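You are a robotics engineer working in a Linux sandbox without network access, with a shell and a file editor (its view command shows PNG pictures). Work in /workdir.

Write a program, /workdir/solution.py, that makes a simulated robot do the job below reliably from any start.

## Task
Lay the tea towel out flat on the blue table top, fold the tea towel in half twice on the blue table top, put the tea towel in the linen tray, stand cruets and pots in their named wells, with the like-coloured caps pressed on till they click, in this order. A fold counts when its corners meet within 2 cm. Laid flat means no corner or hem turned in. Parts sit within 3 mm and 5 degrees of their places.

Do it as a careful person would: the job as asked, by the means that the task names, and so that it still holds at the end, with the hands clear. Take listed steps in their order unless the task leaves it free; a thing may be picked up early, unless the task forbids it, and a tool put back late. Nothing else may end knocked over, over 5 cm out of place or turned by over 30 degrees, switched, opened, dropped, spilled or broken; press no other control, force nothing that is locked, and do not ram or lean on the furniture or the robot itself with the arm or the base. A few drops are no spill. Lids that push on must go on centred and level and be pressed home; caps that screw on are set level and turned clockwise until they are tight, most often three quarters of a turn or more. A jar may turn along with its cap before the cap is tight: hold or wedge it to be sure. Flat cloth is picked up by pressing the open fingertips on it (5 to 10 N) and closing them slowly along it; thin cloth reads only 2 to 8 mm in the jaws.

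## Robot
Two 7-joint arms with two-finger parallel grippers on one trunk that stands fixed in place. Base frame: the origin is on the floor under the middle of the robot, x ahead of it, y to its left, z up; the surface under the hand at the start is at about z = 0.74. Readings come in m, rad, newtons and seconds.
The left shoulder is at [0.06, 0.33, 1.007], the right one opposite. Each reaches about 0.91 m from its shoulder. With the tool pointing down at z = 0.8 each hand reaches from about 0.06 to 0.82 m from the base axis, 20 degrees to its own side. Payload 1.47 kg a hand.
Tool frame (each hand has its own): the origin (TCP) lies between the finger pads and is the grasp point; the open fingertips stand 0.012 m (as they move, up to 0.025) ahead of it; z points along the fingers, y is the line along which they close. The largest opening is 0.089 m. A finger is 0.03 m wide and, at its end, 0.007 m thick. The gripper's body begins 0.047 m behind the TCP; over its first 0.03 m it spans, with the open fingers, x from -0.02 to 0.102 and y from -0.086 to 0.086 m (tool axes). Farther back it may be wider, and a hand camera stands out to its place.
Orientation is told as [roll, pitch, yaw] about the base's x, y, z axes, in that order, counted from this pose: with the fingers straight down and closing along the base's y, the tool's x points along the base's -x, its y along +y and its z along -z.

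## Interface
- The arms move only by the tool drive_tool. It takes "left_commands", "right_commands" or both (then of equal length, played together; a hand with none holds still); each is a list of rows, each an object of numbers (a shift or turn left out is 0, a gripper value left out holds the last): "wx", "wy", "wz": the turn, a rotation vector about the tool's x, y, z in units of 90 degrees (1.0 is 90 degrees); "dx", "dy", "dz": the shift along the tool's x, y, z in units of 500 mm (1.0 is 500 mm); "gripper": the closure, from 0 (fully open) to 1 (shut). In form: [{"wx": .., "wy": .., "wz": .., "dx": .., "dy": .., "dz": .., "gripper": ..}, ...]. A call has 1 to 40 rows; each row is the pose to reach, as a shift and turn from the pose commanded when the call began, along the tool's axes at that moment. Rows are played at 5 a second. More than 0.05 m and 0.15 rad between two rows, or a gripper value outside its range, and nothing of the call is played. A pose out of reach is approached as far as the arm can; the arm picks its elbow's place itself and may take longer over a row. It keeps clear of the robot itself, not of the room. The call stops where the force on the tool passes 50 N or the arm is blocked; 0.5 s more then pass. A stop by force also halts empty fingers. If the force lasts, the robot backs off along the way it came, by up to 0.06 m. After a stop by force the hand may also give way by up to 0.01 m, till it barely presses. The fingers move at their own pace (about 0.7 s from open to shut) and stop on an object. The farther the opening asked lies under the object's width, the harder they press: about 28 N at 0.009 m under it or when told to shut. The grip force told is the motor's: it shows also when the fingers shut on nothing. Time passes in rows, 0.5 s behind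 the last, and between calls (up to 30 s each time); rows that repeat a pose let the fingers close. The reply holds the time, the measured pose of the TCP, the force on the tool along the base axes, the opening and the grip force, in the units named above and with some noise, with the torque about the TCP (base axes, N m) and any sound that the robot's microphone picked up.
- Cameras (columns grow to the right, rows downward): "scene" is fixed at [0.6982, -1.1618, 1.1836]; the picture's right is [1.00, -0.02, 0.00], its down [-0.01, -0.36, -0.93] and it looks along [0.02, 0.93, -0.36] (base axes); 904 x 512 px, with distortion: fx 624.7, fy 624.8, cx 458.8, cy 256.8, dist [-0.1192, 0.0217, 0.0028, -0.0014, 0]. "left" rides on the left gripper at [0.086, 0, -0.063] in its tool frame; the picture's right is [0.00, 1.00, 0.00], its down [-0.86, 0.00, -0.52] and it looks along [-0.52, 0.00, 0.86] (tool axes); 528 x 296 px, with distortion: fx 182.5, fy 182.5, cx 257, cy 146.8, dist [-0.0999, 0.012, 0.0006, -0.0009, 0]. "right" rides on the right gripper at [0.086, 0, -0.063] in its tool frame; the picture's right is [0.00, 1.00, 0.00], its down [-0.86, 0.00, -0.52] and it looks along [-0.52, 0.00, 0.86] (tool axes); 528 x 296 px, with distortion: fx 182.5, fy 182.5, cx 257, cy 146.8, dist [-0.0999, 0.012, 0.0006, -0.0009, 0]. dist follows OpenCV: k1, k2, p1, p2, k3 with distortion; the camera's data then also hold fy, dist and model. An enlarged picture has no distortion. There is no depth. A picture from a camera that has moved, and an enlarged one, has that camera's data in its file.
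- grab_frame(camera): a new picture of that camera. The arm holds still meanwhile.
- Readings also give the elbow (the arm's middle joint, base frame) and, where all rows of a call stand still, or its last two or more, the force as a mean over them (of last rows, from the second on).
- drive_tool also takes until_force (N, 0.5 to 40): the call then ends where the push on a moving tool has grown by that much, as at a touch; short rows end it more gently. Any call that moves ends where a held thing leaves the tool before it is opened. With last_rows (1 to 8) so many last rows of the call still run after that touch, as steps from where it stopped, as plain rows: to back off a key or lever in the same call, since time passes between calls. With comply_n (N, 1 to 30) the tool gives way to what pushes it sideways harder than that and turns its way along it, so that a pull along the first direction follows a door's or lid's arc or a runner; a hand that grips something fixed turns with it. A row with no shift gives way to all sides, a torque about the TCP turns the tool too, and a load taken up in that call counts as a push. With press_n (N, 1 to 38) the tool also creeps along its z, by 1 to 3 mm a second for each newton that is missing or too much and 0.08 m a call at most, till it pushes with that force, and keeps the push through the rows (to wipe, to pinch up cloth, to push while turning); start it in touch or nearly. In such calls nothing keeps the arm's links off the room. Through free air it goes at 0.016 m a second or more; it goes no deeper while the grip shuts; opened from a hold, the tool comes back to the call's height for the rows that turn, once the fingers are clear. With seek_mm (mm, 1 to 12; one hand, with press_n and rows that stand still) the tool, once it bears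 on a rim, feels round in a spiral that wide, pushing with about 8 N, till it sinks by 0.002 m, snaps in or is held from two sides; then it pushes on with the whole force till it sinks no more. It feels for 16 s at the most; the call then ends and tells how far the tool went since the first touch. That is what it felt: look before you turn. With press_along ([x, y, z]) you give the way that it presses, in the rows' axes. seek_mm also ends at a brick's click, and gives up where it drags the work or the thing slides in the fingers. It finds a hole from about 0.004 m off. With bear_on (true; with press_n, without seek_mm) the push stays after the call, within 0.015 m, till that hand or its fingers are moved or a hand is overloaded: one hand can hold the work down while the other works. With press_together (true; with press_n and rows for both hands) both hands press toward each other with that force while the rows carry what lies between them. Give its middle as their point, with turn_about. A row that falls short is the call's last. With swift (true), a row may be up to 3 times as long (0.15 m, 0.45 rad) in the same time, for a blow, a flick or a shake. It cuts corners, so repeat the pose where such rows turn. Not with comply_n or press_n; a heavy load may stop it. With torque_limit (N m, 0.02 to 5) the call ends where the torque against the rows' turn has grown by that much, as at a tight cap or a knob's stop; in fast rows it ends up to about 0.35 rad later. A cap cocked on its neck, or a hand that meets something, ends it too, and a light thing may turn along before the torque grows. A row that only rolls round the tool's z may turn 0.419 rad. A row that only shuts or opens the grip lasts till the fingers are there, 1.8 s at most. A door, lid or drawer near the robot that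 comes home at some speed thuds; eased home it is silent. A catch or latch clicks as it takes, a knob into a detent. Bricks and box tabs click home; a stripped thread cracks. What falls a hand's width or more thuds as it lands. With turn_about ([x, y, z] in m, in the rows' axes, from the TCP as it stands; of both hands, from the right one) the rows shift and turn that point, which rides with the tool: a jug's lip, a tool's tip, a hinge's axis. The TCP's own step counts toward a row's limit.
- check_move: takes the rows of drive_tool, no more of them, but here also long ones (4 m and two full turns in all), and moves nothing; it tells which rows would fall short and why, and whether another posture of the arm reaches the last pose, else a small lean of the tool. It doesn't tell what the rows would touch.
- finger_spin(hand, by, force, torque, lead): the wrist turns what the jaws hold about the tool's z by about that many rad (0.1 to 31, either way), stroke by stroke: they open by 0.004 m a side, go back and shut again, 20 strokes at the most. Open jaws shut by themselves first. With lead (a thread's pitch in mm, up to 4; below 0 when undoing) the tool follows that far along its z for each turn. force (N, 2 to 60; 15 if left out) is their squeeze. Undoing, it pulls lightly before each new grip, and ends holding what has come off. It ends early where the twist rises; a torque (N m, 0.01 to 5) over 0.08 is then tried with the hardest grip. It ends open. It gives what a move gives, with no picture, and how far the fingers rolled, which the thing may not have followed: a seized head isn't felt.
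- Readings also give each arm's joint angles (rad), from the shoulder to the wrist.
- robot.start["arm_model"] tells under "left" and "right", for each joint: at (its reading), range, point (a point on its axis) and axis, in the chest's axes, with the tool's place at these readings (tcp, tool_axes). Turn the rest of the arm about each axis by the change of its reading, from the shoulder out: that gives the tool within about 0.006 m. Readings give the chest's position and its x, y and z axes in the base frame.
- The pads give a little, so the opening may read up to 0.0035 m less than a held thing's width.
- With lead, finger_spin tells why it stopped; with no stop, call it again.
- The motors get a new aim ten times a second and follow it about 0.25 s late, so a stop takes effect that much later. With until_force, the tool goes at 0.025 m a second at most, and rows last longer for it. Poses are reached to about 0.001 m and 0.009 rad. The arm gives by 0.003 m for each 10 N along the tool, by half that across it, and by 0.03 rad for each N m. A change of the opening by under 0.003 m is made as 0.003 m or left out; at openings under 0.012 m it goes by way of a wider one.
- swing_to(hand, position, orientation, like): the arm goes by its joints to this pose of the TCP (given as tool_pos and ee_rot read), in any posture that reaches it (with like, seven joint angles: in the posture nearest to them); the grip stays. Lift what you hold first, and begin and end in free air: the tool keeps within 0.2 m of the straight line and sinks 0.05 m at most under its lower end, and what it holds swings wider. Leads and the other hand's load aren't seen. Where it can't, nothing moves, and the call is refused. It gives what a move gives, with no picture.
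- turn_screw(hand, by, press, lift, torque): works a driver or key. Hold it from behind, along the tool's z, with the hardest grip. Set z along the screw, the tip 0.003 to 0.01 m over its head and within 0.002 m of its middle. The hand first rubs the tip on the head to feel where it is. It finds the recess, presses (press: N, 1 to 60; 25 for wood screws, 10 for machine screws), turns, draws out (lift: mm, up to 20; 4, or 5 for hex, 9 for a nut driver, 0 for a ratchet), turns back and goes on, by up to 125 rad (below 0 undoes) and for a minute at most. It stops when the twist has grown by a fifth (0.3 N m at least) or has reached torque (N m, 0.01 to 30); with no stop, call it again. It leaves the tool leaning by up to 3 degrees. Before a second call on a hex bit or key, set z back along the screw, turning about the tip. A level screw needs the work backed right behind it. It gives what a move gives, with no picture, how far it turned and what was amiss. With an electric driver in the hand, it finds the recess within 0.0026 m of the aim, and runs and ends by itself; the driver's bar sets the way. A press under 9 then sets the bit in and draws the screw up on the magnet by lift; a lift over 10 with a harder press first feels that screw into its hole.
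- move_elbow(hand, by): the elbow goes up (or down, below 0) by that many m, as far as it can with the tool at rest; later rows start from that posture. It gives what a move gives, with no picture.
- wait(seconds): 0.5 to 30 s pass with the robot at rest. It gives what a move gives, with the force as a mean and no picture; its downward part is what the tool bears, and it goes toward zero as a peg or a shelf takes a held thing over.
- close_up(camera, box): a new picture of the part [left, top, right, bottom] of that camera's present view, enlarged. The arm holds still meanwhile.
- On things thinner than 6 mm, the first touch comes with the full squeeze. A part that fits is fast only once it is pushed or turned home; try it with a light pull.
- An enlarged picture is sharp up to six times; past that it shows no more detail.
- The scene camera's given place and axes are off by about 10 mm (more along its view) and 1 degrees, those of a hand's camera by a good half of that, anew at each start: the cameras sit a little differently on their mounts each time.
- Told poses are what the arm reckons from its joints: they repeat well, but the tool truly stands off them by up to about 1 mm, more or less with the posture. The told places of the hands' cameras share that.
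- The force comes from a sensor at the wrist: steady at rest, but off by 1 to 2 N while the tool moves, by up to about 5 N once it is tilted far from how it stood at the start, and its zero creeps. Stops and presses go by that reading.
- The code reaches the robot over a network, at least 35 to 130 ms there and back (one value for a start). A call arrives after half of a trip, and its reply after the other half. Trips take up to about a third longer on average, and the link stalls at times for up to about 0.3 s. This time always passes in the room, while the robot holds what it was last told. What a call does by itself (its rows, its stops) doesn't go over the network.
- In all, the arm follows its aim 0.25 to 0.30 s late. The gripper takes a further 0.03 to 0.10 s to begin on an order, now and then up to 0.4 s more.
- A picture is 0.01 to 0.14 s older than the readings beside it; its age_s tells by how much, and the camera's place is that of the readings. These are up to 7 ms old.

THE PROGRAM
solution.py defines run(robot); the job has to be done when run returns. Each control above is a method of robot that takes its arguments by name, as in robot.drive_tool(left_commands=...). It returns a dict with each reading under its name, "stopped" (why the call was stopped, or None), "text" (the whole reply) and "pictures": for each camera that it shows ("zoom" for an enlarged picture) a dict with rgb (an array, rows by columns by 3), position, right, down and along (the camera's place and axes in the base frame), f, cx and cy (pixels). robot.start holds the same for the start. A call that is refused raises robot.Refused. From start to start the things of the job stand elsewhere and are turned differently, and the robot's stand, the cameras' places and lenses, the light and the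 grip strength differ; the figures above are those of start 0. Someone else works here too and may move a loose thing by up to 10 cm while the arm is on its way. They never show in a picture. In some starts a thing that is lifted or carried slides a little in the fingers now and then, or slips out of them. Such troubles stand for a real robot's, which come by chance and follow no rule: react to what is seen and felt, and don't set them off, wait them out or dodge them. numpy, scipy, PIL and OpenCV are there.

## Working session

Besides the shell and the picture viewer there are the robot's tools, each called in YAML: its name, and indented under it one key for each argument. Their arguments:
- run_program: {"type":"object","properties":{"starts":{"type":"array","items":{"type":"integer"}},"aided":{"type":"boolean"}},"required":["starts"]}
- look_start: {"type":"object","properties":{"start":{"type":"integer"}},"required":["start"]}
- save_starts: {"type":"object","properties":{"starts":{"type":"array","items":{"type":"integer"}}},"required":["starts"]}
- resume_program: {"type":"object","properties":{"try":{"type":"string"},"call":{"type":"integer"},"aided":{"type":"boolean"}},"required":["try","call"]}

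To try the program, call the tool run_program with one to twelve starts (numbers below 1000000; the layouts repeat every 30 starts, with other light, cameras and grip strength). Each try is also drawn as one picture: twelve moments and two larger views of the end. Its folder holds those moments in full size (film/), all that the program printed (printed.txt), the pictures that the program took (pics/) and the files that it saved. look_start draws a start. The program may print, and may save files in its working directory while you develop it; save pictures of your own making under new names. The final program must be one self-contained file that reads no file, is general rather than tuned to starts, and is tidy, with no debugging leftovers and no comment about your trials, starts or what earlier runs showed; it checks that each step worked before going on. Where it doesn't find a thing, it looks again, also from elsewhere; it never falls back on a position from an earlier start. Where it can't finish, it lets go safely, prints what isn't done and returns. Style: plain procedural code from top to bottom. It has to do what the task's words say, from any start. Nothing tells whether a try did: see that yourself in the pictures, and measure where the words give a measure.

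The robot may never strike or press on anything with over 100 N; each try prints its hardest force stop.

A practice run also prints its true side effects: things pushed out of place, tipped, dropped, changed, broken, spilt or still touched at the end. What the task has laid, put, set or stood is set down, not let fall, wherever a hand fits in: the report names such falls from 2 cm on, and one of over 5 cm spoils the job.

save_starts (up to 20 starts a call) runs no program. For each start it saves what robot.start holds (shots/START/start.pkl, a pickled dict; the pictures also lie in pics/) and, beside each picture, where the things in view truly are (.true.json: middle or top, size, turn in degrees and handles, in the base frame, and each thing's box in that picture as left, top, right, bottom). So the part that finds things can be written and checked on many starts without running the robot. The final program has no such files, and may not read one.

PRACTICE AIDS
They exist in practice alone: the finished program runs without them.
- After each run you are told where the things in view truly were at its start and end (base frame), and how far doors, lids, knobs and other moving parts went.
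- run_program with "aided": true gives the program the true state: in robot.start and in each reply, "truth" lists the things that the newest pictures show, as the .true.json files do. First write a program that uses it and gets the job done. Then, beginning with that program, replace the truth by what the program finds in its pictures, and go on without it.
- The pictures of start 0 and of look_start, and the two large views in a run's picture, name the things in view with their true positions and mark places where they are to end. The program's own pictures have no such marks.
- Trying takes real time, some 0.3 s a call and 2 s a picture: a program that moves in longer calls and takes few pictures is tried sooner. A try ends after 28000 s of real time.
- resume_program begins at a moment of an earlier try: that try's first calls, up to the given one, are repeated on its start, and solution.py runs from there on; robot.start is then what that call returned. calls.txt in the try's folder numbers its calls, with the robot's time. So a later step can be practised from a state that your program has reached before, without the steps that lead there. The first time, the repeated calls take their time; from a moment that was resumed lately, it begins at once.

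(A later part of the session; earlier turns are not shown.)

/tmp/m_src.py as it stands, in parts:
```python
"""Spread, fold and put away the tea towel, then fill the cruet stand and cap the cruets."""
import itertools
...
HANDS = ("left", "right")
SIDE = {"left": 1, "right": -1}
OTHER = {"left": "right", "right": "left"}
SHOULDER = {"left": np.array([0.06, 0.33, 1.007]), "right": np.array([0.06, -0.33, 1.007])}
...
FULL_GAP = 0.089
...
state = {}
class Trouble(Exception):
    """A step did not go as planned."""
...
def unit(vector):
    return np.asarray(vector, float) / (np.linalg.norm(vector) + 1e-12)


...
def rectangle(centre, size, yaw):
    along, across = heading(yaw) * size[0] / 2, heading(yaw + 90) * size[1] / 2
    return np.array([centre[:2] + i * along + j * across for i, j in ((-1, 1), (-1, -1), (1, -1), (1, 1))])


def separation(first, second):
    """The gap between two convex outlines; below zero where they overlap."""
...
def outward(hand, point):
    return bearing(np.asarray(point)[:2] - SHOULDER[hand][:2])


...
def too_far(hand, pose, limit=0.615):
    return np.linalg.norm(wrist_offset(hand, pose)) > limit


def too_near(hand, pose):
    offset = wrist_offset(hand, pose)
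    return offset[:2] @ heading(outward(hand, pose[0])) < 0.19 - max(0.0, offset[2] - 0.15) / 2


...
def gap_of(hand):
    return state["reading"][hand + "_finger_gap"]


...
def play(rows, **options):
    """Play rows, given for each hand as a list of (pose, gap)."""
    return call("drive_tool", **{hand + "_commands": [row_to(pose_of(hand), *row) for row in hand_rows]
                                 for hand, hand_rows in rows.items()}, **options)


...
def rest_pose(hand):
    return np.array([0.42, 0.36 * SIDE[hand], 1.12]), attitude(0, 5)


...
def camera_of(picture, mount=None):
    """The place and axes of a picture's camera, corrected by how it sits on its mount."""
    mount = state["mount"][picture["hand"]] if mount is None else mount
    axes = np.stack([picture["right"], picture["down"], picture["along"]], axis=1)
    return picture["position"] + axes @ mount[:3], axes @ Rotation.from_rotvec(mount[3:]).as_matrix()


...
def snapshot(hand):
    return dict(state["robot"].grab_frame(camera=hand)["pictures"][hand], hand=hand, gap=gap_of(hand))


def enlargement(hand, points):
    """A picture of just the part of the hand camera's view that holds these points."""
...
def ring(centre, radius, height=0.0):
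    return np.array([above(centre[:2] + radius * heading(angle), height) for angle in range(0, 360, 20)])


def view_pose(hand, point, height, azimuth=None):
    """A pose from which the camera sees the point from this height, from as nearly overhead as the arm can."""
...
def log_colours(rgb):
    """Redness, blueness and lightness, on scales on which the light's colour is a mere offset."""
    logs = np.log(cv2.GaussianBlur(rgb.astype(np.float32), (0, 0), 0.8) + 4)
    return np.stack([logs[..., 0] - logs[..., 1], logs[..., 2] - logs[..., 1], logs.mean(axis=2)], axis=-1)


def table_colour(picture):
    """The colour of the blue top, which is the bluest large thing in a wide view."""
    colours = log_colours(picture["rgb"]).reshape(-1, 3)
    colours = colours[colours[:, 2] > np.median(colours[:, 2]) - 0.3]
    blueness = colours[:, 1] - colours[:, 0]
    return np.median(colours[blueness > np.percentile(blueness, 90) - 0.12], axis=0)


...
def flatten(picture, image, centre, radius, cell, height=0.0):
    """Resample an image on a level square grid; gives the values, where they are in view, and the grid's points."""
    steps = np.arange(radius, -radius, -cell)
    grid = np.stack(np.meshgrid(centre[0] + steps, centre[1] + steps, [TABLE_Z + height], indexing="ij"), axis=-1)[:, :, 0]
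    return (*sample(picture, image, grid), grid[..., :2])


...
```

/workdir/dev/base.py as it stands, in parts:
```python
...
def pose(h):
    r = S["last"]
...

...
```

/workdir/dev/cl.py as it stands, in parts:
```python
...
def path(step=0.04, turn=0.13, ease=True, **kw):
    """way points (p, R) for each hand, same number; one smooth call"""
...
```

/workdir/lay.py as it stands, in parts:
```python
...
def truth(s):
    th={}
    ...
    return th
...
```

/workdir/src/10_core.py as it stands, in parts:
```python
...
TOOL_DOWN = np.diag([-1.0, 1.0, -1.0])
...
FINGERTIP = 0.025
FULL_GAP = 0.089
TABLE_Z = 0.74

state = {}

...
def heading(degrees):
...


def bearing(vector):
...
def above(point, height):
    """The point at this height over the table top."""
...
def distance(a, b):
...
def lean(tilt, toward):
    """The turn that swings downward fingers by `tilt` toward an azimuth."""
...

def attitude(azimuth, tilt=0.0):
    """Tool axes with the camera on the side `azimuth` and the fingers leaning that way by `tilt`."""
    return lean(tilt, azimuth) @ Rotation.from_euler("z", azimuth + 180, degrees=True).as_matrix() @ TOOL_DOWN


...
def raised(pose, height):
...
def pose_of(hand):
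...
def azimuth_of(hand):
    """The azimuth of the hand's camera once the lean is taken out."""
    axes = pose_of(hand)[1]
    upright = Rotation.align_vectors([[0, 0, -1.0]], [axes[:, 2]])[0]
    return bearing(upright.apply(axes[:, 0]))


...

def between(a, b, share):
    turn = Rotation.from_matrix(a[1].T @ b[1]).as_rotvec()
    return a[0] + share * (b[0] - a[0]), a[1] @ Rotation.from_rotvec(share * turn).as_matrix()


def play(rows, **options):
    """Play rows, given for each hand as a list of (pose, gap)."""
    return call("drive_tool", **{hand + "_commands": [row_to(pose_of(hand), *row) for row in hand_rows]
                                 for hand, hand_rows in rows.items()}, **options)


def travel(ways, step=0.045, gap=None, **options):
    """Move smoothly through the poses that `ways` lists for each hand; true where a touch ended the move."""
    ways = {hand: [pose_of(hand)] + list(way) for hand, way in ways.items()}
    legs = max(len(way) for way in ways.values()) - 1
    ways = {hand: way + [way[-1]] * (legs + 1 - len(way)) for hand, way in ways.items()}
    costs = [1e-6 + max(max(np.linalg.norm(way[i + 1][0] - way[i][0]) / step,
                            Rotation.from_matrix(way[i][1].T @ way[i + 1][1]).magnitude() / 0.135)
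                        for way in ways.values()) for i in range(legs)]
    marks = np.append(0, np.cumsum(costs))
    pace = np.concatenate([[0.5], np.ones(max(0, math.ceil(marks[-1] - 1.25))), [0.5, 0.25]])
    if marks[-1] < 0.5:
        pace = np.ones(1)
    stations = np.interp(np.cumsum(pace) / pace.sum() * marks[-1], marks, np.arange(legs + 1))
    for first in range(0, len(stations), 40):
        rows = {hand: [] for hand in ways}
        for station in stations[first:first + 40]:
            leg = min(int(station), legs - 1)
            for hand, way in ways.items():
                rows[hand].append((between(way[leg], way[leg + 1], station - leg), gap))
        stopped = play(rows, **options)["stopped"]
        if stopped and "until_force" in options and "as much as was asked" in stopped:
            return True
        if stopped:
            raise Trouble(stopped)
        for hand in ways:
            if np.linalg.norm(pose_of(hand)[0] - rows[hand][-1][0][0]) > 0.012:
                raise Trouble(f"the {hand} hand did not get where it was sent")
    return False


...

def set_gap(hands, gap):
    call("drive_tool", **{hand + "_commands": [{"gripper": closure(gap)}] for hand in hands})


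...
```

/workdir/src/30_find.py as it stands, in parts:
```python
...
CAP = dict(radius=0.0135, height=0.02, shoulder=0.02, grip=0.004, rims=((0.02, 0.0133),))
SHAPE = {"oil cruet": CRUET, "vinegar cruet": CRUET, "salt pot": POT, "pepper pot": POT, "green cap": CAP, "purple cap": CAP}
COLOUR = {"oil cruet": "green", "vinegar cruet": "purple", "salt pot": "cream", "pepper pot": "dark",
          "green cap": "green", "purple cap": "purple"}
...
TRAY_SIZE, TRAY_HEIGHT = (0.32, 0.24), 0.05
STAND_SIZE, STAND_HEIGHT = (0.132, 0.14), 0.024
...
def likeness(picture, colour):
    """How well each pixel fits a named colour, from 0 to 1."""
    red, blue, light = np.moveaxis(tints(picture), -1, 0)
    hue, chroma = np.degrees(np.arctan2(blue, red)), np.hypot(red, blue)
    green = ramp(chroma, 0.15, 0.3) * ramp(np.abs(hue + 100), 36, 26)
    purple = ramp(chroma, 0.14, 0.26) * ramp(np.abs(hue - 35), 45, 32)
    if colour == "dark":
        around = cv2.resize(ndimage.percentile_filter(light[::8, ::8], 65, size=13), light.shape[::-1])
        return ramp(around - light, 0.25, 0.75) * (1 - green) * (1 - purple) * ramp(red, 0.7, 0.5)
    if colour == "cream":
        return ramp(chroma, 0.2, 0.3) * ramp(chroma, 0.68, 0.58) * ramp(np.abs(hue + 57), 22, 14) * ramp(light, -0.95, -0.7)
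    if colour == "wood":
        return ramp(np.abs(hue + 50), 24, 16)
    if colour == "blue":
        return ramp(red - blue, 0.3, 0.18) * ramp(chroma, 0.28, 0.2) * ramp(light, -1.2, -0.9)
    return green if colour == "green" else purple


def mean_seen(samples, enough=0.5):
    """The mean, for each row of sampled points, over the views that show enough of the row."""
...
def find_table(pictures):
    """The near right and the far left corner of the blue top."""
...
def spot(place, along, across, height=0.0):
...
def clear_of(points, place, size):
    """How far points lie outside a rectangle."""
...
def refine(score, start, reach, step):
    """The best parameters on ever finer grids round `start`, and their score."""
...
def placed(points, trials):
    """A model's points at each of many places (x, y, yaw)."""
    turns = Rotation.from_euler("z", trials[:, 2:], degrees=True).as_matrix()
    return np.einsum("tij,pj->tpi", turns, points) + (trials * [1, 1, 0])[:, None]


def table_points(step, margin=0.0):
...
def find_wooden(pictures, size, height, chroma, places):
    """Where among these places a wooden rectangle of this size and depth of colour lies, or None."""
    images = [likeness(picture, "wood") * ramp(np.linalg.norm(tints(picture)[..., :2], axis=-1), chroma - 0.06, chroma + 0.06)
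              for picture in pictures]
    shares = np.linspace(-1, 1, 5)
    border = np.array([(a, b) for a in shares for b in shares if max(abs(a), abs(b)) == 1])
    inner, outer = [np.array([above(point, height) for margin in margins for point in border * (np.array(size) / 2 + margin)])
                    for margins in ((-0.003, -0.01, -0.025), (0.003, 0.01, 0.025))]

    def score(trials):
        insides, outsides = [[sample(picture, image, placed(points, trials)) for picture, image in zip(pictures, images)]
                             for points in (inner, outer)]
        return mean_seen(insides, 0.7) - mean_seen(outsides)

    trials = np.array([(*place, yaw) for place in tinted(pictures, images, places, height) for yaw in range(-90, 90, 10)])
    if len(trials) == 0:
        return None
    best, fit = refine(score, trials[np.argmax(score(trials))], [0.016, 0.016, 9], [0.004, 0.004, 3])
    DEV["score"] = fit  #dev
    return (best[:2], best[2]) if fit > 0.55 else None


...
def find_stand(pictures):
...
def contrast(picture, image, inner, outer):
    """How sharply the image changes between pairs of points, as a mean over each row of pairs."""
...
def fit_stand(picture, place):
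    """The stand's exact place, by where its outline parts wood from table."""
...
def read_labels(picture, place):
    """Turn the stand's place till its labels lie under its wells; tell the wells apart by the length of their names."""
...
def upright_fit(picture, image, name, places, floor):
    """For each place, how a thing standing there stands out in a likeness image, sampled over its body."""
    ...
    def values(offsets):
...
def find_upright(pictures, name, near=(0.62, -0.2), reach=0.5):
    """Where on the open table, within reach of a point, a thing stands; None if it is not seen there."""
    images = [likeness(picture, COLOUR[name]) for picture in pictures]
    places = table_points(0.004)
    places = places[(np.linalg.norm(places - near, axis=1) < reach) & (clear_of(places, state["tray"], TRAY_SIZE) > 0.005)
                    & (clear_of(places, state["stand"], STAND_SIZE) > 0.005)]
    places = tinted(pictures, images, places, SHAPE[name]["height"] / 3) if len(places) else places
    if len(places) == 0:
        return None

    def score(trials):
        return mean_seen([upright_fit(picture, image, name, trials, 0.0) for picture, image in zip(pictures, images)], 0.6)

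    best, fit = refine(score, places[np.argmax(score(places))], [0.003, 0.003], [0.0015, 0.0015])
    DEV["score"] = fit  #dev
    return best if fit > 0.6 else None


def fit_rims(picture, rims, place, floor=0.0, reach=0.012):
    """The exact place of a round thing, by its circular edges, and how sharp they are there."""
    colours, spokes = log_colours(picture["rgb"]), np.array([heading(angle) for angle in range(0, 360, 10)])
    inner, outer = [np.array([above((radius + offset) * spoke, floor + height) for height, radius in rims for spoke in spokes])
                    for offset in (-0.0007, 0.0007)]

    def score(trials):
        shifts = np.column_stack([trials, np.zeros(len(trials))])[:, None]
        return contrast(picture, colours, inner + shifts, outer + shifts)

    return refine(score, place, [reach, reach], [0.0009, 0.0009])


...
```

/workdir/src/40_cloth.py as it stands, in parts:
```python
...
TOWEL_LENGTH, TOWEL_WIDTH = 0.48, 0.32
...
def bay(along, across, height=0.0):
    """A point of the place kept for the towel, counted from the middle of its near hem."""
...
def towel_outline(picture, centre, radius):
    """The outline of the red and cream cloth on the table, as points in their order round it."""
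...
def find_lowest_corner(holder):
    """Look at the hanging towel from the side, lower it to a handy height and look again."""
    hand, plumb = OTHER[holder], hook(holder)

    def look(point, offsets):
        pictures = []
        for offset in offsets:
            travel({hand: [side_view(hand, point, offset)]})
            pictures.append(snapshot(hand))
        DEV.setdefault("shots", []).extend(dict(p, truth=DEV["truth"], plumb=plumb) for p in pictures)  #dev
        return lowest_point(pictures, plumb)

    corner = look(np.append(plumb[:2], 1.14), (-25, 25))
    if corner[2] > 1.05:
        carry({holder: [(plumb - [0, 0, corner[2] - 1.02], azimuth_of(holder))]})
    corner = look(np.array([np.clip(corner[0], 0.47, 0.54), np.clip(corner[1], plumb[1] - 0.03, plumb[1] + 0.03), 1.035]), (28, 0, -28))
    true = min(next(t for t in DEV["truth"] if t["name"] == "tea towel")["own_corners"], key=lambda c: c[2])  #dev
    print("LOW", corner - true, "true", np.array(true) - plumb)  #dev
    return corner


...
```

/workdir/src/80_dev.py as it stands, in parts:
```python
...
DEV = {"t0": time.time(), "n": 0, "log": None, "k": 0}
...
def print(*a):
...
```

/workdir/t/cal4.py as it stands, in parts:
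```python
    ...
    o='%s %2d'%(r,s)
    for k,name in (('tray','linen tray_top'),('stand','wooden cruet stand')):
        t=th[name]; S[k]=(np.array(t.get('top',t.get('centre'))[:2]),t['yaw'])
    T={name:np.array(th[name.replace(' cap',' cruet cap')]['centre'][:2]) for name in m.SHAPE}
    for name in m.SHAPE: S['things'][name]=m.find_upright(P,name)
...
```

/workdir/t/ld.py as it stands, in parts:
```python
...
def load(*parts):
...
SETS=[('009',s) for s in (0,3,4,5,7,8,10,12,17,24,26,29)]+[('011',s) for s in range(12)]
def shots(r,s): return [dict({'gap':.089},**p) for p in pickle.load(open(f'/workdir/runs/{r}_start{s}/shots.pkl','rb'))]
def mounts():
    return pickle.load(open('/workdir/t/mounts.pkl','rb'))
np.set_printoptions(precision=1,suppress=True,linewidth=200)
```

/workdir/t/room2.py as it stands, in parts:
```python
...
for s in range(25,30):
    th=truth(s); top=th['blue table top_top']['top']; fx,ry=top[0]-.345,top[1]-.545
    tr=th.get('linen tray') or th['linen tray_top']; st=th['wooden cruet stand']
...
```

View /workdir/v.png

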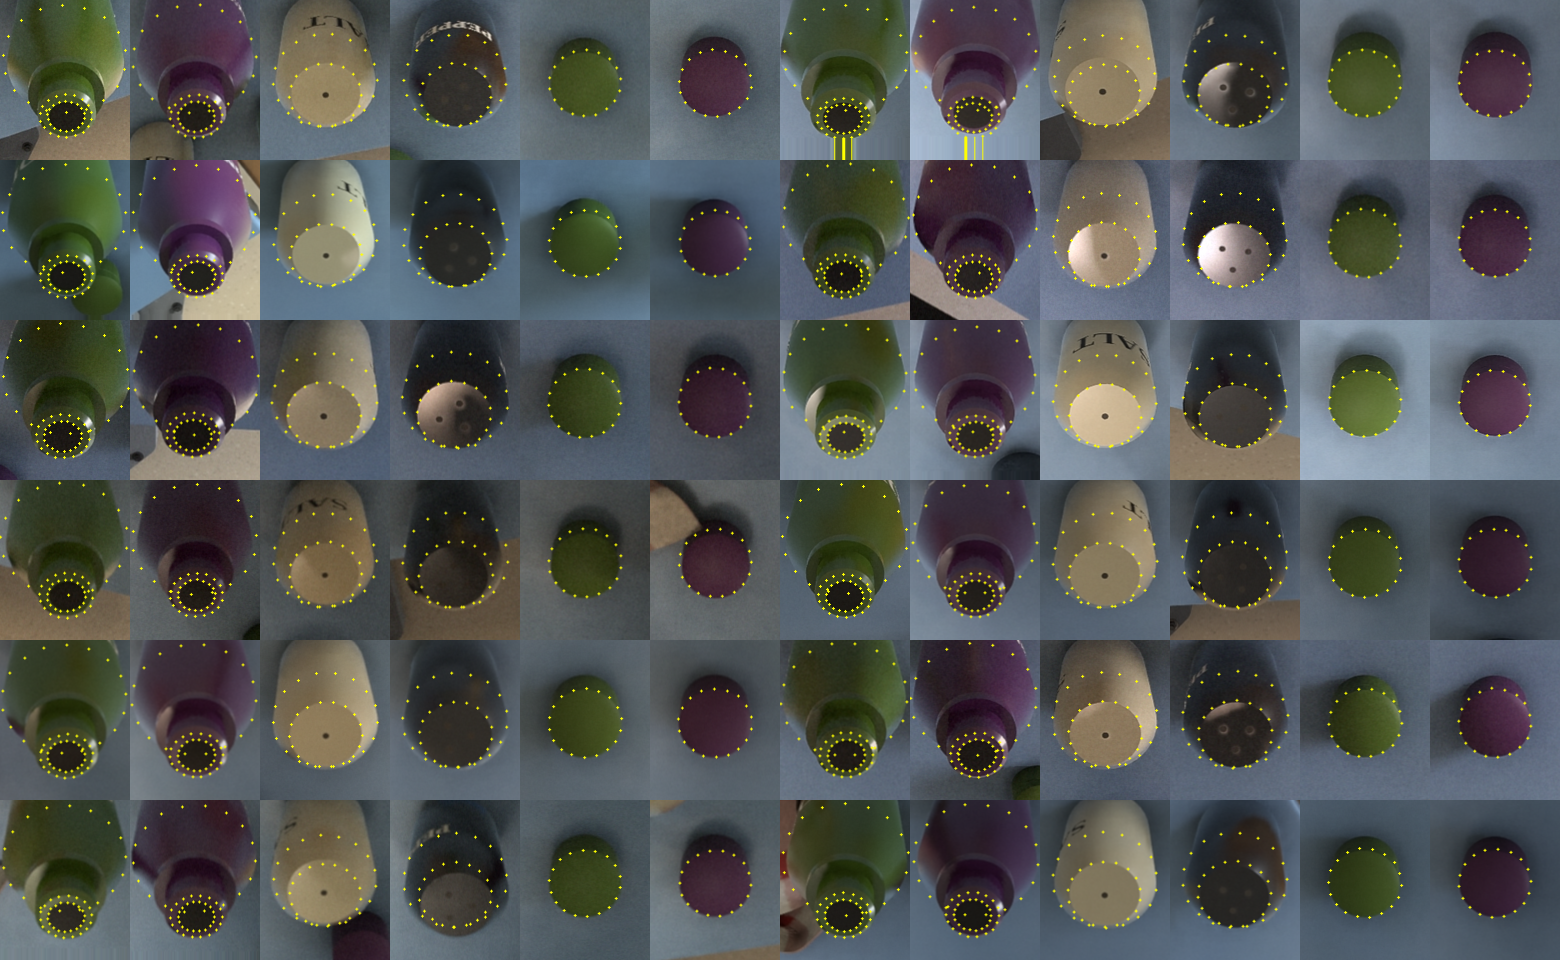

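```bash
cd /workdir && python3 - <<'E'
import re
p='src/10_core.py'; t=open(p).read()
t=t.replace('''def attitude(azimuth, tilt=0.0):
    """Tool axes with the camera on the side `azimuth` and the fingers leaning that way by `tilt`."""
    return lean(tilt, azimuth) @ Rotation.from_euler("z", azimuth + 180, degrees=True).as_matrix() @ TOOL_DOWN
''','''def about_z(degrees):
    return Rotation.from_euler("z", degrees, degrees=True).as_matrix()


def attitude(azimuth, tilt=0.0):
    """Tool axes with the camera on the side `azimuth` and the fingers leaning that way by `tilt`."""
    return lean(tilt, azimuth) @ about_z(azimuth + 180) @ TOOL_DOWN


def camera_side(axes):
    """The azimuth of the hand's camera once the lean is taken out."""
    return bearing(Rotation.align_vectors([[0, 0, -1.0]], [axes[:, 2]])[0].apply(axes[:, 0]))
''')
t=t.replace('''    """The azimuth of the hand's camera once the lean is taken out."""
    axes = pose_of(hand)[1]
    upright = Rotation.align_vectors([[0, 0, -1.0]], [axes[:, 2]])[0]
    return bearing(upright.apply(axes[:, 0]))
''','''    return camera_side(pose_of(hand)[1])
''')
t=t.replace('''def between(a, b, share):
    turn = Rotation.from_matrix(a[1].T @ b[1]).as_rotvec()
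    return a[0] + share * (b[0] - a[0]), a[1] @ Rotation.from_rotvec(share * turn).as_matrix()
''','''def between(a, b, share):
    """A pose on the way from one to another; the camera never swings round past the robot's side."""
    spin = camera_side(b[1]) - camera_side(a[1])
    turn = Rotation.from_matrix((about_z(spin) @ a[1]).T @ b[1]).as_rotvec()
    return a[0] + share * (b[0] - a[0]), about_z(share * spin) @ a[1] @ Rotation.from_rotvec(share * turn).as_matrix()


def rows_needed(a, b, step):
    turns = [between(a, b, share)[1] for share in np.linspace(0, 1, 4)]
    turn = 3 * max(Rotation.from_matrix(one.T @ two).magnitude() for one, two in zip(turns, turns[1:]))
    return max(np.linalg.norm(b[0] - a[0]) / step, turn / 0.135, 1e-6)
''')
t=t.replace('''    costs = [1e-6 + max(max(np.linalg.norm(way[i + 1][0] - way[i][0]) / step,
                            Rotation.from_matrix(way[i][1].T @ way[i + 1][1]).magnitude() / 0.135)
                        for way in ways.values()) for i in range(legs)]
    marks = np.append(0, np.cumsum(costs))
''','''    marks = np.cumsum([0] + [max(rows_needed(way[i], way[i + 1], step) for way in ways.values()) for i in range(legs)])
''')
t=t.replace('''def set_gap(hands, gap):''','''def fly(poses, gap=None):
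    """Take each hand to its pose, over the top of everything on the table."""
    def high(pose):
        return raised(pose, max(0.0, TABLE_Z + SAFE_HEIGHT - pose[0][2] - FINGERTIP * pose[1][2, 2]))

    if any(high(pose_of(hand))[0][2] > pose_of(hand)[0][2] + 0.01 for hand in poses):
        travel({hand: [high(pose_of(hand))] for hand in poses})
    travel({hand: [high(pose), pose] for hand, pose in poses.items()}, gap=gap)


def set_gap(hands, gap):''')
t=t.replace("TABLE_Z = 0.74\n","TABLE_Z = 0.74\nSAFE_HEIGHT = 0.135\n")
open(p,'w').write(t)

p='src/30_find.py'; t=open(p).read()
t=t[:t.index('def fit_rims')]
t=t.replace('''        around = cv2.resize(ndimage.percentile_filter(light[::8, ::8], 65, size=13), light.shape[::-1])''','''        step = int(picture["f"] / 22)
        around = cv2.resize(ndimage.percentile_filter(light[::step, ::step], 65, size=13), light.shape[::-1])''')
t=t.replace('''    turns = Rotation.from_euler("z", trials[:, 2:], degrees=True).as_matrix()
    return np.einsum("tij,pj->tpi", turns, points)''','''    return np.einsum("tij,pj->tpi", about_z(trials[:, 2:]), points)''')
t+='''def fit_upright(picture, name, place, floor=0.0):
    """The exact place of a round thing, by its rims and its outline."""
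    shape, colours = SHAPE[name], log_colours(picture["rgb"])
    facing = bearing(camera_of(picture)[0][:2] - place)
    marks = [(height, radius, angle) for height, radius in shape["rims"] for angle in range(0, 360, 10)]
    marks += [(height, shape["radius"], facing + angle) for height in np.linspace(0.4, 1, 8) * shape["shoulder"] for angle in (-85, 85)]
    marks += [(0, shape["radius"], facing + angle) for angle in range(-80, 81, 10) if floor == 0]
    inner, outer = [np.array([above((radius + offset) * heading(angle), floor + height) for height, radius, angle in marks])
                    for offset in (-0.0007, 0.0007)]

    def score(trials):
        shifts = np.column_stack([trials, np.zeros(len(trials))])[:, None]
        return contrast(picture, colours, inner + shifts, outer + shifts)

    return refine(score, place, [0.009, 0.009], [0.0009, 0.0009])[0]


'''
open(p,'w').write(t)
E
cat > t/cal5.py <<'E'
import sys; sys.path.insert(0,'/workdir/t')
from ld import *
import cv2
m=load(10,20,30); S=m.state; ims=[]
for r,s in SETS[:12]:
    sh=shots(r,s); th=truth(s); S['mount']={h:np.zeros(6) for h in m.HANDS}
    S['blue']={p['hand']:m.table_colour(p) for p in sh if p['tag']=='cal0'}
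    S['things']={}; S['table']=m.find_table([p for p in sh if p['tag'] in('cal0','cal2') and p['hand']=='right'])
    for k,name in (('tray','linen tray_top'),('stand','wooden cruet stand')):
        t=th[name]; S[k]=(np.array(t.get('top',t.get('centre'))[:2]),t['yaw'])
    T={name:np.array(th[name.replace(' cap',' cruet cap')]['centre'][:2]) for name in m.SHAPE}; S['things']=T
    E=[];sc=[];dr=[]
    for p in sh:
        n=p['tag'].replace(' cruet cap',' cap')
        if n in T:
            g=m.find_upright([p],n,T[n],0.03); sc.append(m.DEV['score'])
            if g is None: g=T[n]
            f=m.fit_upright(p,n,g); E.append((f-T[n])@np.stack([p['right'][:2],[p['right'][1],-p['right'][0]]],1)*1000); dr.append(m.distance(f,g)*1000)
    print(s,np.array(E).T.round(1).tolist(),np.round(np.array(sc)*100),np.array(dr))
E
python3 t/cal5.py
```

```text
0 [[3.6, 4.1, 4.3, 3.2, 4.8, 4.9], [-0.6, 0.1, 1.6, 1.1, 1.8, 1.1]] [100. 100. 100.  94. 100. 100.] [7.1 3.1 1.2 3.3 4.3 3.9]
3 [[-3.8, -3.0, -3.0, -4.6, -3.6, -3.9], [6.6, 8.0, 5.8, 4.8, 2.3, 2.8]] [100. 100.  80. 100. 100. 100.] [2.3 5.5 4.7 8.1 4.8 4.9]
4 [[6.3, 5.8, 4.8, 3.5, 5.9, 4.7], [1.3, 0.8, 3.6, 1.9, 3.2, 3.3]] [100. 100. 100. 100. 100. 100.] [5.3 2.9 3.9 2.  4.7 4.6]
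5 [[-4.6, -4.1, -5.0, -2.6, -5.5, -4.9], [-1.8, -1.8, -2.3, -7.5, -3.0, -2.5]] [100. 100. 100.  91. 100. 100.] [4.5 3.2 4.1 9.4 4.  4.4]
7 [[-6.2, -5.9, -5.4, -6.9, -5.8, -6.4], [-3.3, -4.0, -4.6, -5.2, -4.4, -6.8]] [100. 100. 100.  95. 100. 100.] [ 3.3  4.5  6.3 10.3  5.3  4.3]
8 [[0.7, 0.6, 0.4, 0.5, -0.0, 0.5], [2.9, 2.9, 3.8, 3.1, 2.5, 2.2]] [100. 100. 100.  99. 100. 100.] [4.2 2.  5.9 9.1 4.4 4.7]
10 [[3.2, 4.0, 4.1, 5.2, 4.7, 4.1], [-4.4, -4.0, -1.6, -4.1, -3.8, -3.7]] [100. 100. 100.  99. 100. 100.] [6.4 4.6 5.5 3.1 4.3 5.2]
12 [[-1.5, -1.5, -1.4, -0.7, -0.9, -0.3], [-3.8, -4.0, -3.0, -3.7, -3.6, -4.3]] [100. 100. 100. 100. 100. 100.] [3.6 1.6 5.6 1.1 4.4 4.4]
17 [[3.2, 3.8, 4.1, 4.1, 4.0, 4.2], [-2.2, -4.3, -2.6, -3.3, -3.2, -3.5]] [100. 100. 100. 100. 100. 100.] [1.9 2.2 5.2 3.1 4.4 4. ]
24 [[3.2, 3.0, 3.2, 3.8, 3.1, 2.8], [-6.8, -7.5, -6.9, -7.5, -7.8, -7.3]] [100. 100. 100.  90. 100. 100.] [4.8 5.6 5.2 3.3 3.9 4.7]
26 [[3.3, 3.9, 3.6, 3.5, 2.9, 3.2], [3.2, 2.5, 2.0, 1.6, 1.2, 0.8]] [100. 100. 100.  96. 100. 100.] [ 2.4  4.   7.2 10.2  4.3  4.5]
29 [[-3.8, -4.5, -2.3, -3.3, -2.0, -2.2], [-4.5, -5.1, -3.0, -5.6, -5.0, -4.5]] [100. 100. 100.  90. 100. 100.] [4.4 5.9 4.3 5.8 4.6 4.2]
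```

```bash
cd /workdir && python3 - <<'E'
p='src/30_find.py'; t=open(p).read()
old=t[t.index("    def score(trials):\n        return mean_seen([upright_fit"):t.index("def fit_upright")]
t=t.replace(old,'''    scores = mean_seen([upright_fit(picture, image, name, places, 0.0) for picture, image in zip(pictures, images)], 0.6)
    best = (scores > scores.max() - 0.06) & (np.linalg.norm(places - places[np.argmax(scores)], axis=1) < 0.025)
    DEV["score"] = scores.max()  #dev
    return places[best].mean(axis=0) if scores.max() > 0.55 else None


''').replace("        return None\n\n    scores","        return None\n    scores")
t=t.replace("places = table_points(0.004)\n","places = table_points(0.003, -0.01)\n")
t=t.replace("[0.009, 0.009], [0.0009, 0.0009])[0]","[0.0099, 0.0099], [0.0009, 0.0009])[0]")
open(p,'w').write(t)
E
python3 t/cal5.py
cat > src/35_survey.py <<'E'
# ---------------------------------------------------------------- getting to know the table

def search(hand, what, find, pictures=()):
    """Look from one place after another till `find` makes the thing out in the pictures."""
    found = find(pictures) if pictures else None
    for ahead, aside, height, azimuth in ((0.6, 0.3, 0.5, 0), (0.5, 0.42, 0.36, 70), (0.5, 0.15, 0.36, -70), (0.72, 0.3, 0.36, 0)):
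        if found is not None:
            return found
        fly({hand: view_pose(hand, (ahead, aside * SIDE[hand]), height, azimuth)})
        found = find([snapshot(hand)])
    if found is None:
        raise Trouble(f"the {what} is not to be seen")
    return found


def close_view(hand, name, place, floor=0.0):
    shape = SHAPE[name]
    return enlargement(hand, np.vstack([ring(place, shape["radius"] + 0.025, floor + height) for height in (0, shape["height"])]))


def measure(picture, name):
    """The exact place of a thing that stands about where it was last seen, or None."""
    rough = find_upright([picture], name, state["things"][name], 0.025)
    return None if rough is None else fit_upright(picture, name, rough)


def sightings(hand, names):
    """The direction, in the camera's axes, to the top of each of these things that the hand can see."""
    for name in names:
        picture = close_view(hand, name, state["things"][name])
        place = measure(picture, name)
        DEV.setdefault("shots", []).append(dict(picture, tag="cal " + name, truth=DEV.get("truth")))  #dev
        if place is not None:
            origin, axes = camera_of(picture)
            yield name, picture, unit((above(place, SHAPE[name]["height"]) - origin) @ axes)


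def fit_mounts(seen):
    """Work out how the cameras sit on their mounts, so that all sightings agree on where the things stand."""
    names = list(state["things"])
    start = np.concatenate([np.zeros(12)] + [state["things"][name] for name in names])
    leeway = ([0.008] * 3 + [0.015] * 3) * 2 + [0.05] * 2 * len(names)

    def unpack(values):
        return dict(zip(HANDS, values[:12].reshape(2, 6))), dict(zip(names, values[12:].reshape(-1, 2)))

    def misses(values):
        mounts, places = unpack(values)
        found = [(values - start) / leeway]
        for name, picture, direction in seen:
            origin, axes = camera_of(picture, mounts[picture["hand"]])
            found.append((unit((above(places[name], SHAPE[name]["height"]) - origin) @ axes) - direction) / 0.0015)
        return np.concatenate(found)

    values = start
    for loss in ("soft_l1", "cauchy"):
        values = least_squares(misses, values, loss=loss, x_scale=0.01).x
    print("CAL", len(seen), np.round(np.linalg.norm(misses(values)[len(start):].reshape(-1, 3), axis=1) * 1.5).astype(int).tolist(), np.round(values[:12] * 1000))  #dev
    state["mount"], state["things"] = unpack(values)


def calibrate():
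    """Look at the small things from several sides with each hand, and correct the cameras by that."""
    names = [name for name in SHAPE if COLOUR[name] != "dark"]
    seen = []
    for hand, count in (("right", 4), ("left", 3)):
        middle = np.array([0.45, -0.33 if hand == "right" else 0.0])
        names = sorted(names, key=lambda name: distance(state["things"][name], middle))
        centre = np.mean([state["things"][name] for name in names[:count - 1]], axis=0)
        for azimuth, height in ((-100, 0.28), (-20, 0.42), (70, 0.28)):
            fly({hand: view_pose(hand, centre, height, azimuth), OTHER[hand]: rest_pose(OTHER[hand])})
            seen += sightings(hand, names[:count])
    fit_mounts(seen)


def locate_tray(pictures=()):
    centre = search("left", "linen tray", find_tray, pictures)[0]
    fly({"left": view_pose("left", centre - [0.03, 0.03], 0.45, 0)})
    state["tray"] = search("left", "linen tray", find_tray, [snapshot("left")])


def survey():
    """Find the table, the tray, the stand and the small things."""
    pictures = {hand: [] for hand in HANDS}
    for ahead, height in ((0.62, 0.55), (0.56, 0.32)):
        fly({hand: view_pose(hand, (ahead, aside), height, 0) for hand, aside in (("left", 0.24), ("right", -0.33))})
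        for hand in HANDS:
            pictures[hand].append(snapshot(hand))
    state["lens"] = {hand: pictures[hand][0] for hand in HANDS}
    state["blue"] = {hand: table_colour(pictures[hand][0]) for hand in HANDS}
    state["table"] = find_table(pictures["right"])
    state["tray"] = search("left", "linen tray", find_tray, pictures["left"])
    state["stand"] = search("right", "cruet stand", find_stand, pictures["right"])
    for name in SHAPE:
        state["things"][name] = search("right", name, lambda views: find_upright(views, name), pictures["right"])
    calibrate()
    state["table"] = find_table(pictures["right"])
    state["stand"] = find_stand(pictures["right"]) or state["stand"]
    locate_tray(pictures["left"])


E
cat > src/50_items.py <<'E'
# ---------------------------------------------------------------- cruets, pots and caps: planning

WELL_FLOOR = 0.004
CAP_SEAT = 0.087
CAP_FOR = {"oil cruet": "green cap", "vinegar cruet": "purple cap"}


def hand_points(gap):
    """Points on the fingers, the gripper's body and its camera, in the tool's axes."""
    fingers = [(x, side * (gap / 2 + out), z) for z, thick in ((0.025, 0.007), (0.005, 0.012), (-0.015, 0.02), (-0.035, 0.035))
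               for out in (0, thick) for x in (-0.015, 0, 0.015) for side in (-1, 1)]
    body = [(x, y, z) for x, z in ((-0.02, -0.047), (0.02, -0.047), (-0.038, -0.08), (-0.045, -0.13))
            for y in np.linspace(-0.075, 0.075, 7)]
    camera = [(x, y, -0.047) for x in (0.05, 0.075, 0.102) for y in (-0.025, 0, 0.025)]
    return np.array(fingers + body + camera)


def room_for(points, skipped):
    """How far points stay from the stand, the tray, a heaped towel and the small things that are not skipped."""
    heights = points[:, 2] - TABLE_Z
    gaps = [np.maximum(clear_of(points, state[kind], size), heights - height)
            for kind, size, height in (("stand", STAND_SIZE, STAND_HEIGHT - 0.006), ("tray", TRAY_SIZE, TRAY_HEIGHT))]
    if len(state["heap"]):
        gaps.append(np.maximum(np.linalg.norm(points[:, None, :2] - state["heap"], axis=-1).min(axis=1), heights - 0.03) + 0.003)
    for name, place in state["things"].items():
        shape, apart = SHAPE[name], np.linalg.norm(points[:, :2] - place, axis=1)
        if name not in skipped:
            gaps += [np.maximum(apart - shape["radius"], heights - shape["shoulder"] - 0.01),
                     np.maximum(apart - CAP["radius"], heights - shape["height"] - 0.009)]
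    return float(np.min(gaps))


def grasp_pose(name, foot, azimuth, tilt):
    """The pose in which the hand holds a thing whose foot is at this point."""
    axes, angle = attitude(azimuth, tilt), math.radians(tilt)
    height = SHAPE[name]["grip"] + 0.01 * math.cos(angle) + 0.015 * math.sin(angle)
    return foot + [0, 0, height] - (FINGERTIP - 0.01) * axes[:, 2], axes


def open_gap(name):
    return 2 * SHAPE[name]["radius"] + 0.016


def plan_move(name, goal):
    """The lean with which to move a thing, and the azimuths at which to take it and to set it down."""
    points = hand_points(open_gap(name))

    def best_side(foot, tilt):
        options = [(-1.0, 0)]
        for azimuth in range(-120, 121, 15):
            pose = grasp_pose(name, foot, azimuth, tilt)
            if not (too_far("right", pose) or too_far("right", raised(pose, 0.12)) or too_near("right", pose)):
                room = min(room_for(pose[0] + points @ pose[1].T, [name]), 0.01)
                options.append((room - 1e-5 * abs(azimuth - outward("right", foot)), azimuth))
        return max(options)

    plans = [(tilt, best_side(above(state["things"][name], 0), tilt), best_side(goal, tilt)) for tilt in range(0, 51, 10)]
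    tilt, taking, setting = max(plans, key=lambda plan: min(plan[1][0], plan[2][0]) - 5e-5 * plan[0])
    print("PLAN", name, tilt, np.round(taking[0] * 1000), taking[1], np.round(setting[0] * 1000), setting[1])  #dev
    if min(taking[0], setting[0]) < -0.006:
        raise Trouble(f"there is no room to move the {name}")
    return tilt, taking[1], setting[1]


def carrying_way(name, start, end):
    """Poses that take a held thing from over one pose to over another, no higher than what lies between asks."""
    foot = ring(state["things"][name], SHAPE[name]["radius"] + 0.004)
    points = np.vstack([hand_points(2 * SHAPE[name]["radius"]), (foot - start[0]) @ start[1]])
    for lift in np.arange(0.02, 0.15, 0.01):
        way = [raised(pose, max(start[0][2] + lift, end[0][2] + 0.035) - pose[0][2]) for pose in (start, end)]
        poses = [between(*way, share) for share in np.linspace(0, 1, 30)]
        if room_for(np.vstack([position + points @ axes.T for position, axes in poses]), [name]) > 0.014:
            break
    return way


# ---------------------------------------------------------------- cruets, pots and caps: handling

def holds(name):
    return abs(gap_of("right") - 2 * SHAPE[name]["radius"] + 0.001) < 0.005


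def locate(name):
    """Find a thing that is no longer where it was."""
    state["things"][name] = search("right", name, lambda views: find_upright(views, name), [snapshot("right")])


def pick(name, goal):
    """Take hold of a thing in a way that suits its goal; gives the pose that sets it down there."""
    for _ in range(5):
        tilt, taking, setting = plan_move(name, goal)
        fly({"right": raised(grasp_pose(name, above(state["things"][name], 0), taking, tilt), 0.08)}, gap=open_gap(name))
        place = measure(close_view("right", name, state["things"][name]), name)
        print("SEEN", name, None if place is None else miss(name, place))  #dev
        if place is None:
            locate(name)
            continue
        shifted, state["things"][name] = distance(place, state["things"][name]), place
        if shifted > 0.008:
            continue
        pose = grasp_pose(name, above(place, 0), taking, tilt)
        travel({"right": [raised(pose, SHAPE[name]["height"] - SHAPE[name]["grip"] + 0.01)]})
        if not travel({"right": [pose]}, step=0.005, until_force=5):
            play({"right": [(pose, 2 * SHAPE[name]["radius"] + 0.004)] * 2})
            set_gap(["right"], 2 * SHAPE[name]["radius"] - 0.01)
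            if holds(name):
                return grasp_pose(name, goal, setting, tilt)
            set_gap(["right"], open_gap(name) + 0.01)
    raise Trouble(f"the {name} could not be picked up")


def lower_till_touch(pose, force=4):
    """Sink gently to a little under a pose; gives how far above it the hand met something."""
    travel({"right": [raised(pose, -0.008)]}, step=0.0022, until_force=force)
    return height_over(pose)


def height_over(pose):
    return pose_of("right")[0][2] - pose[0][2]


def press_down(force, rows=3, **options):
    """Push straight down with a force; true if a click was heard."""
    pose = pose_of("right")
    return "click" in play({"right": [(pose, None)] * rows}, press_n=force, press_along=(-pose[1][2]).tolist(), **options)["text"]


def release(name):
    play({"right": [(raised(pose_of("right"), 0.001), open_gap(name) - 0.006)] * 4})
    travel({"right": [raised(pose_of("right"), SHAPE[name]["height"] - SHAPE[name]["grip"] + 0.015)]}, step=0.03)


def bring(name, goal):
    """Pick a thing up and carry it to just over its goal; gives the pose that sets it down there."""
    end = pick(name, goal)
    travel({"right": carrying_way(name, pose_of("right"), end) + [raised(end, 0.028)]}, step=0.035)
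    if not holds(name):
        raise Trouble(f"the {name} has slipped out of the fingers")
    state["things"][name] = goal[:2]
    return end


def move_on_table(name, place):
    lower_till_touch(bring(name, above(place, 0)))
    release(name)


def well(name, height=0.0):
    return spot(state["stand"], *state["wells"][name], height)


def locate_stand():
    """Measure the stand from above and read which well is which; gives the picture."""
    for _ in range(4):
        centre = state["stand"][0]
        fly({"right": view_pose("right", centre, 0.28)}, gap=FULL_GAP)
        picture = enlargement("right", ring(centre, 0.125, STAND_HEIGHT))
        DEV.setdefault("shots", []).append(dict(picture, tag="stand", truth=DEV.get("truth"), mount=state["mount"], blue=state["blue"]))  #dev
        rough = state["stand"] if state["wells"] else find_stand([picture])
        if rough is not None:
            if not state["wells"]:
                rough, state["wells"] = read_labels(picture, fit_stand(picture, rough)[0])
            place, sharpness = fit_stand(picture, rough)
            print("STAND", miss("wooden cruet stand", place[0]), round(sharpness, 2), round(place[1], 1))  #dev
            if sharpness > 0.25:
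                state["stand"] = place
                return picture
        state["wells"] = None
        state["stand"] = search("right", "cruet stand", find_stand, [snapshot("right")])
    raise Trouble("the cruet stand could not be measured")


def stand_in_well(name):
    end = bring(name, well(name, WELL_FLOOR))
    height = lower_till_touch(end)
    print("TOUCH", name, round(height * 1000, 1))  #dev
    if height > 0.011:
        press_down(10, seek_mm=7)
        print("SEEK", state["reading"]["text"][:400], height_over(end))  #dev
        height = lower_till_touch(end)
    if height > 0.011:
        raise Trouble(f"the {name} does not go into its well")
    release(name)


def put_cap_on(cruet, picture):
    name = CAP_FOR[cruet]
    mouth = fit_upright(picture, cruet, well(cruet)[:2], WELL_FLOOR)
    print("MOUTH", miss(cruet, mouth), (mouth - well(cruet)[:2]) * 1000)  #dev
    end = bring(name, above(mouth, WELL_FLOOR + CAP_SEAT))
    height = lower_till_touch(raised(end, 0.008)) + 0.008
    print("TOUCH", name, round(height * 1000, 1))  #dev
    if height > 0.011:
        press_down(10, seek_mm=4)
        print("SEEK", state["reading"]["text"][:400], height_over(end))  #dev
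    for force in (12, 20, 28, 36):
        clicked = "click" in state["reading"]["text"] or press_down(force, 6)
        print("PRESS", force, clicked, round(height_over(end) * 1000, 1))  #dev
        if clicked:
            break
    release(name)


def fill_stand():
    """Stand the pots and cruets in their wells, the farther one of each pair first, and cap the cruets."""
    fly({"left": rest_pose("left")})
    locate_stand()
    for pair in (("salt pot", "pepper pot"), ("oil cruet", "vinegar cruet")):
        for name in sorted(pair, key=lambda name: -distance(well(name), SHOULDER["right"])):
            stand_in_well(name)
            picture = locate_stand()
    for cruet in CAP_FOR:
        put_cap_on(cruet, picture)
        picture = locate_stand()


# ---------------------------------------------------------------- making room for the towel

def plan_bay():
    """The place, between tray and stand, in which the towel is to be spread."""
    others = [rectangle(state[kind][0], size, state[kind][1]) for kind, size in (("tray", TRAY_SIZE), ("stand", STAND_SIZE))]

    def merit(place):
        outline = rectangle(place[0] + TOWEL_LENGTH / 2 * heading(place[1]), (TOWEL_LENGTH, TOWEL_WIDTH), place[1])
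        room = [separation(outline, other) for other in others]
        reach = max(distance(outline[3], SHOULDER["left"]), distance(outline[2], SHOULDER["right"]))
        return min(*room, 0.04) + 0.1 * min(*room, 0.08) - 0.001 * abs(place[1]) - 0.02 * abs(place[0][1]) - max(0.0, reach - 0.88)

    front = max(state["table"][0][0] + 0.025, 0.31)
    state["bay"] = max(((np.array([front + TOWEL_WIDTH / 2 * abs(heading(yaw)[1]), y]), yaw)
                        for yaw in range(-16, 17, 4) for y in np.arange(-0.2, 0.2, 0.01)), key=merit)


def out_of_the_way(name, places):
    """By how much a thing standing at these places would be out of the way of the work on the towel."""
    margin = {0.02: 0.06, 0.06: 0.085, 0.102: 0.16}[SHAPE[name]["height"]]
    room = clear_of(places, (bay(0.2, 0)[:2], state["bay"][1]), (0.7, TOWEL_WIDTH))
    return np.minimum(room, np.linalg.norm(places[:, None] - state["heap"], axis=-1).min(axis=1) + 0.02) - margin


def make_room():
    """Move the small things that are in the towel's way over to the right."""
    for name in sorted(SHAPE, key=lambda name: (-SHAPE[name]["height"], state["things"][name][1])):
        here = state["things"][name]
        if out_of_the_way(name, here[None])[0] < -0.01:
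            places = table_points(0.01, 0.04)
            reach = np.linalg.norm(places - SHOULDER["right"][:2], axis=1)
            places = places[(reach > 0.3) & (reach < 0.72) & (places[:, 1] < bay(0.2, 0)[1])]
            apart = np.min([np.linalg.norm(places - place, axis=1) - 0.07 for other, place in state["things"].items() if other != name]
                           + [clear_of(places, state["stand"], STAND_SIZE) - 0.055], axis=0)
            merit = 2 * np.minimum(apart, 0) + np.minimum(out_of_the_way(name, places), 0) + 0.1 * np.minimum(apart, 0.03)
            move_on_table(name, places[np.argmax(merit - 0.02 * np.linalg.norm(places - here, axis=1))])


E
python3 - <<'E'
import sys; sys.path.insert(0,'/workdir/t')
from ld import *
import cv2
m=load(10,20,30,40); S=m.state; ims=[]
for s in range(12):
    sh=shots('011',s); th=truth(s)
    S['blue']={p['hand']:m.table_colour(p) for p in sh if p['tag']=='cal0'}
    S['table']=(th['blue table top_top']['top'][0]-.345,0)
    p=[q for q in sh if q['tag']=='heap'][0]; c=np.array(th['tea towel']['centre'])
    o=m.towel_outline(p,c,.2)
    im=m.flatten(p,p['rgb'],c,.2,.001,.002)[0][...,::-1].copy(); P=lambda q:(int((c[1]+.2-q[1])/.001),int((c[0]+.2-q[0])/.001))
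    im=np.clip(im*1.3,0,255).astype(np.uint8)
    for q in o: cv2.circle(im,P(q),0,(0,255,0))
    for i,q in enumerate(th['tea towel']['own_corners']): cv2.circle(im,P(q),3,(0,255,255)); cv2.putText(im,str(i),P(q),0,.5,(0,255,255))
    ims.append(im[:400,:400])
cv2.imwrite('v.png',np.vstack([np.hstack(ims[i:i+4]) for i in range(0,12,4)]))
E
```

```text
0 [[3.5, 4.1, 4.3, 3.1, 4.8, 5.0], [-0.6, 0.1, 1.6, 1.1, 1.8, 1.2]] [100. 100. 100.  90. 100. 100.] [1.3 2.2 1.7 0.8 0.4 0.9]
3 [[-3.8, -3.2, -3.1, -4.6, -3.6, -3.8], [6.6, 8.1, 5.8, 4.8, 2.3, 2.8]] [100. 100.  80.  99. 100. 100.] [5.4 6.7 7.2 8.3 0.4 0.2]
4 [[6.3, 4.9, 4.7, 3.5, 5.5, 4.7], [1.3, 1.6, 3.6, 1.9, 5.9, 3.3]] [100.  99. 100. 100. 100. 100.] [1.3 1.7 1.  1.2 1.9 1.4]
5 [[-4.5, -4.1, -5.0, -3.7, -5.4, -4.9], [-1.8, -1.8, -2.3, -5.1, -3.0, -2.5]] [100. 100. 100.  89. 100. 100.] [ 2.6  2.9  0.6 12.3  0.   0.4]
7 [[-6.2, -5.9, -5.5, -7.0, -5.8, -6.4], [-3.3, -4.1, -4.6, -4.2, -4.4, -6.8]] [100. 100.  99.  91. 100. 100.] [3.1 2.9 2.4 9.2 0.6 0.3]
8 [[0.8, 0.5, 0.4, 0.5, -0.1, 0.5], [3.0, 2.8, 3.7, 3.0, 2.4, 2.2]] [100.  97. 100.  99. 100. 100.] [0.9 1.9 0.5 5.9 0.4 0.2]
10 [[3.0, 4.0, 4.0, 5.2, 4.6, 4.0], [-4.4, -4.0, -1.7, -4.1, -3.8, -3.6]] [100. 100. 100.  99. 100. 100.] [0.  1.8 1.  4.3 1.1 0.6]
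12 [[-1.5, -1.5, -1.3, -0.7, -0.8, -0.4], [-3.8, -4.0, -3.0, -3.7, -3.6, -4.2]] [100. 100. 100.  98. 100. 100.] [2.3 2.5 0.6 1.9 1.3 0.4]
17 [[3.2, 3.8, 4.1, 4.0, 4.0, 4.2], [-2.2, -4.3, -2.6, -3.3, -3.2, -3.4]] [100. 100. 100.  99. 100. 100.] [3.2 3.3 0.5 2.4 0.4 0.4]
24 [[3.3, 3.0, 3.2, 3.8, 3.2, 2.8], [-6.8, -7.4, -7.0, -7.5, -7.9, -7.2]] [100.  96. 100.  84. 100. 100.] [1.8 3.  0.4 0.6 0.4 0.8]
26 [[3.3, 3.9, 3.6, 3.5, 2.8, 3.2], [3.1, 2.5, 2.0, 1.6, 1.2, 0.8]] [100. 100. 100.  96. 100. 100.] [ 2.2  2.2  0.9 10.4  0.1  0.6]
29 [[-3.8, -4.4, -2.3, -3.3, -1.9, -2.2], [-4.5, -5.0, -3.0, -5.6, -4.9, -4.6]] [100. 100. 100.  90. 100. 100.] [2.9 3.3 0.4 1.2 0.3 0.6]
```

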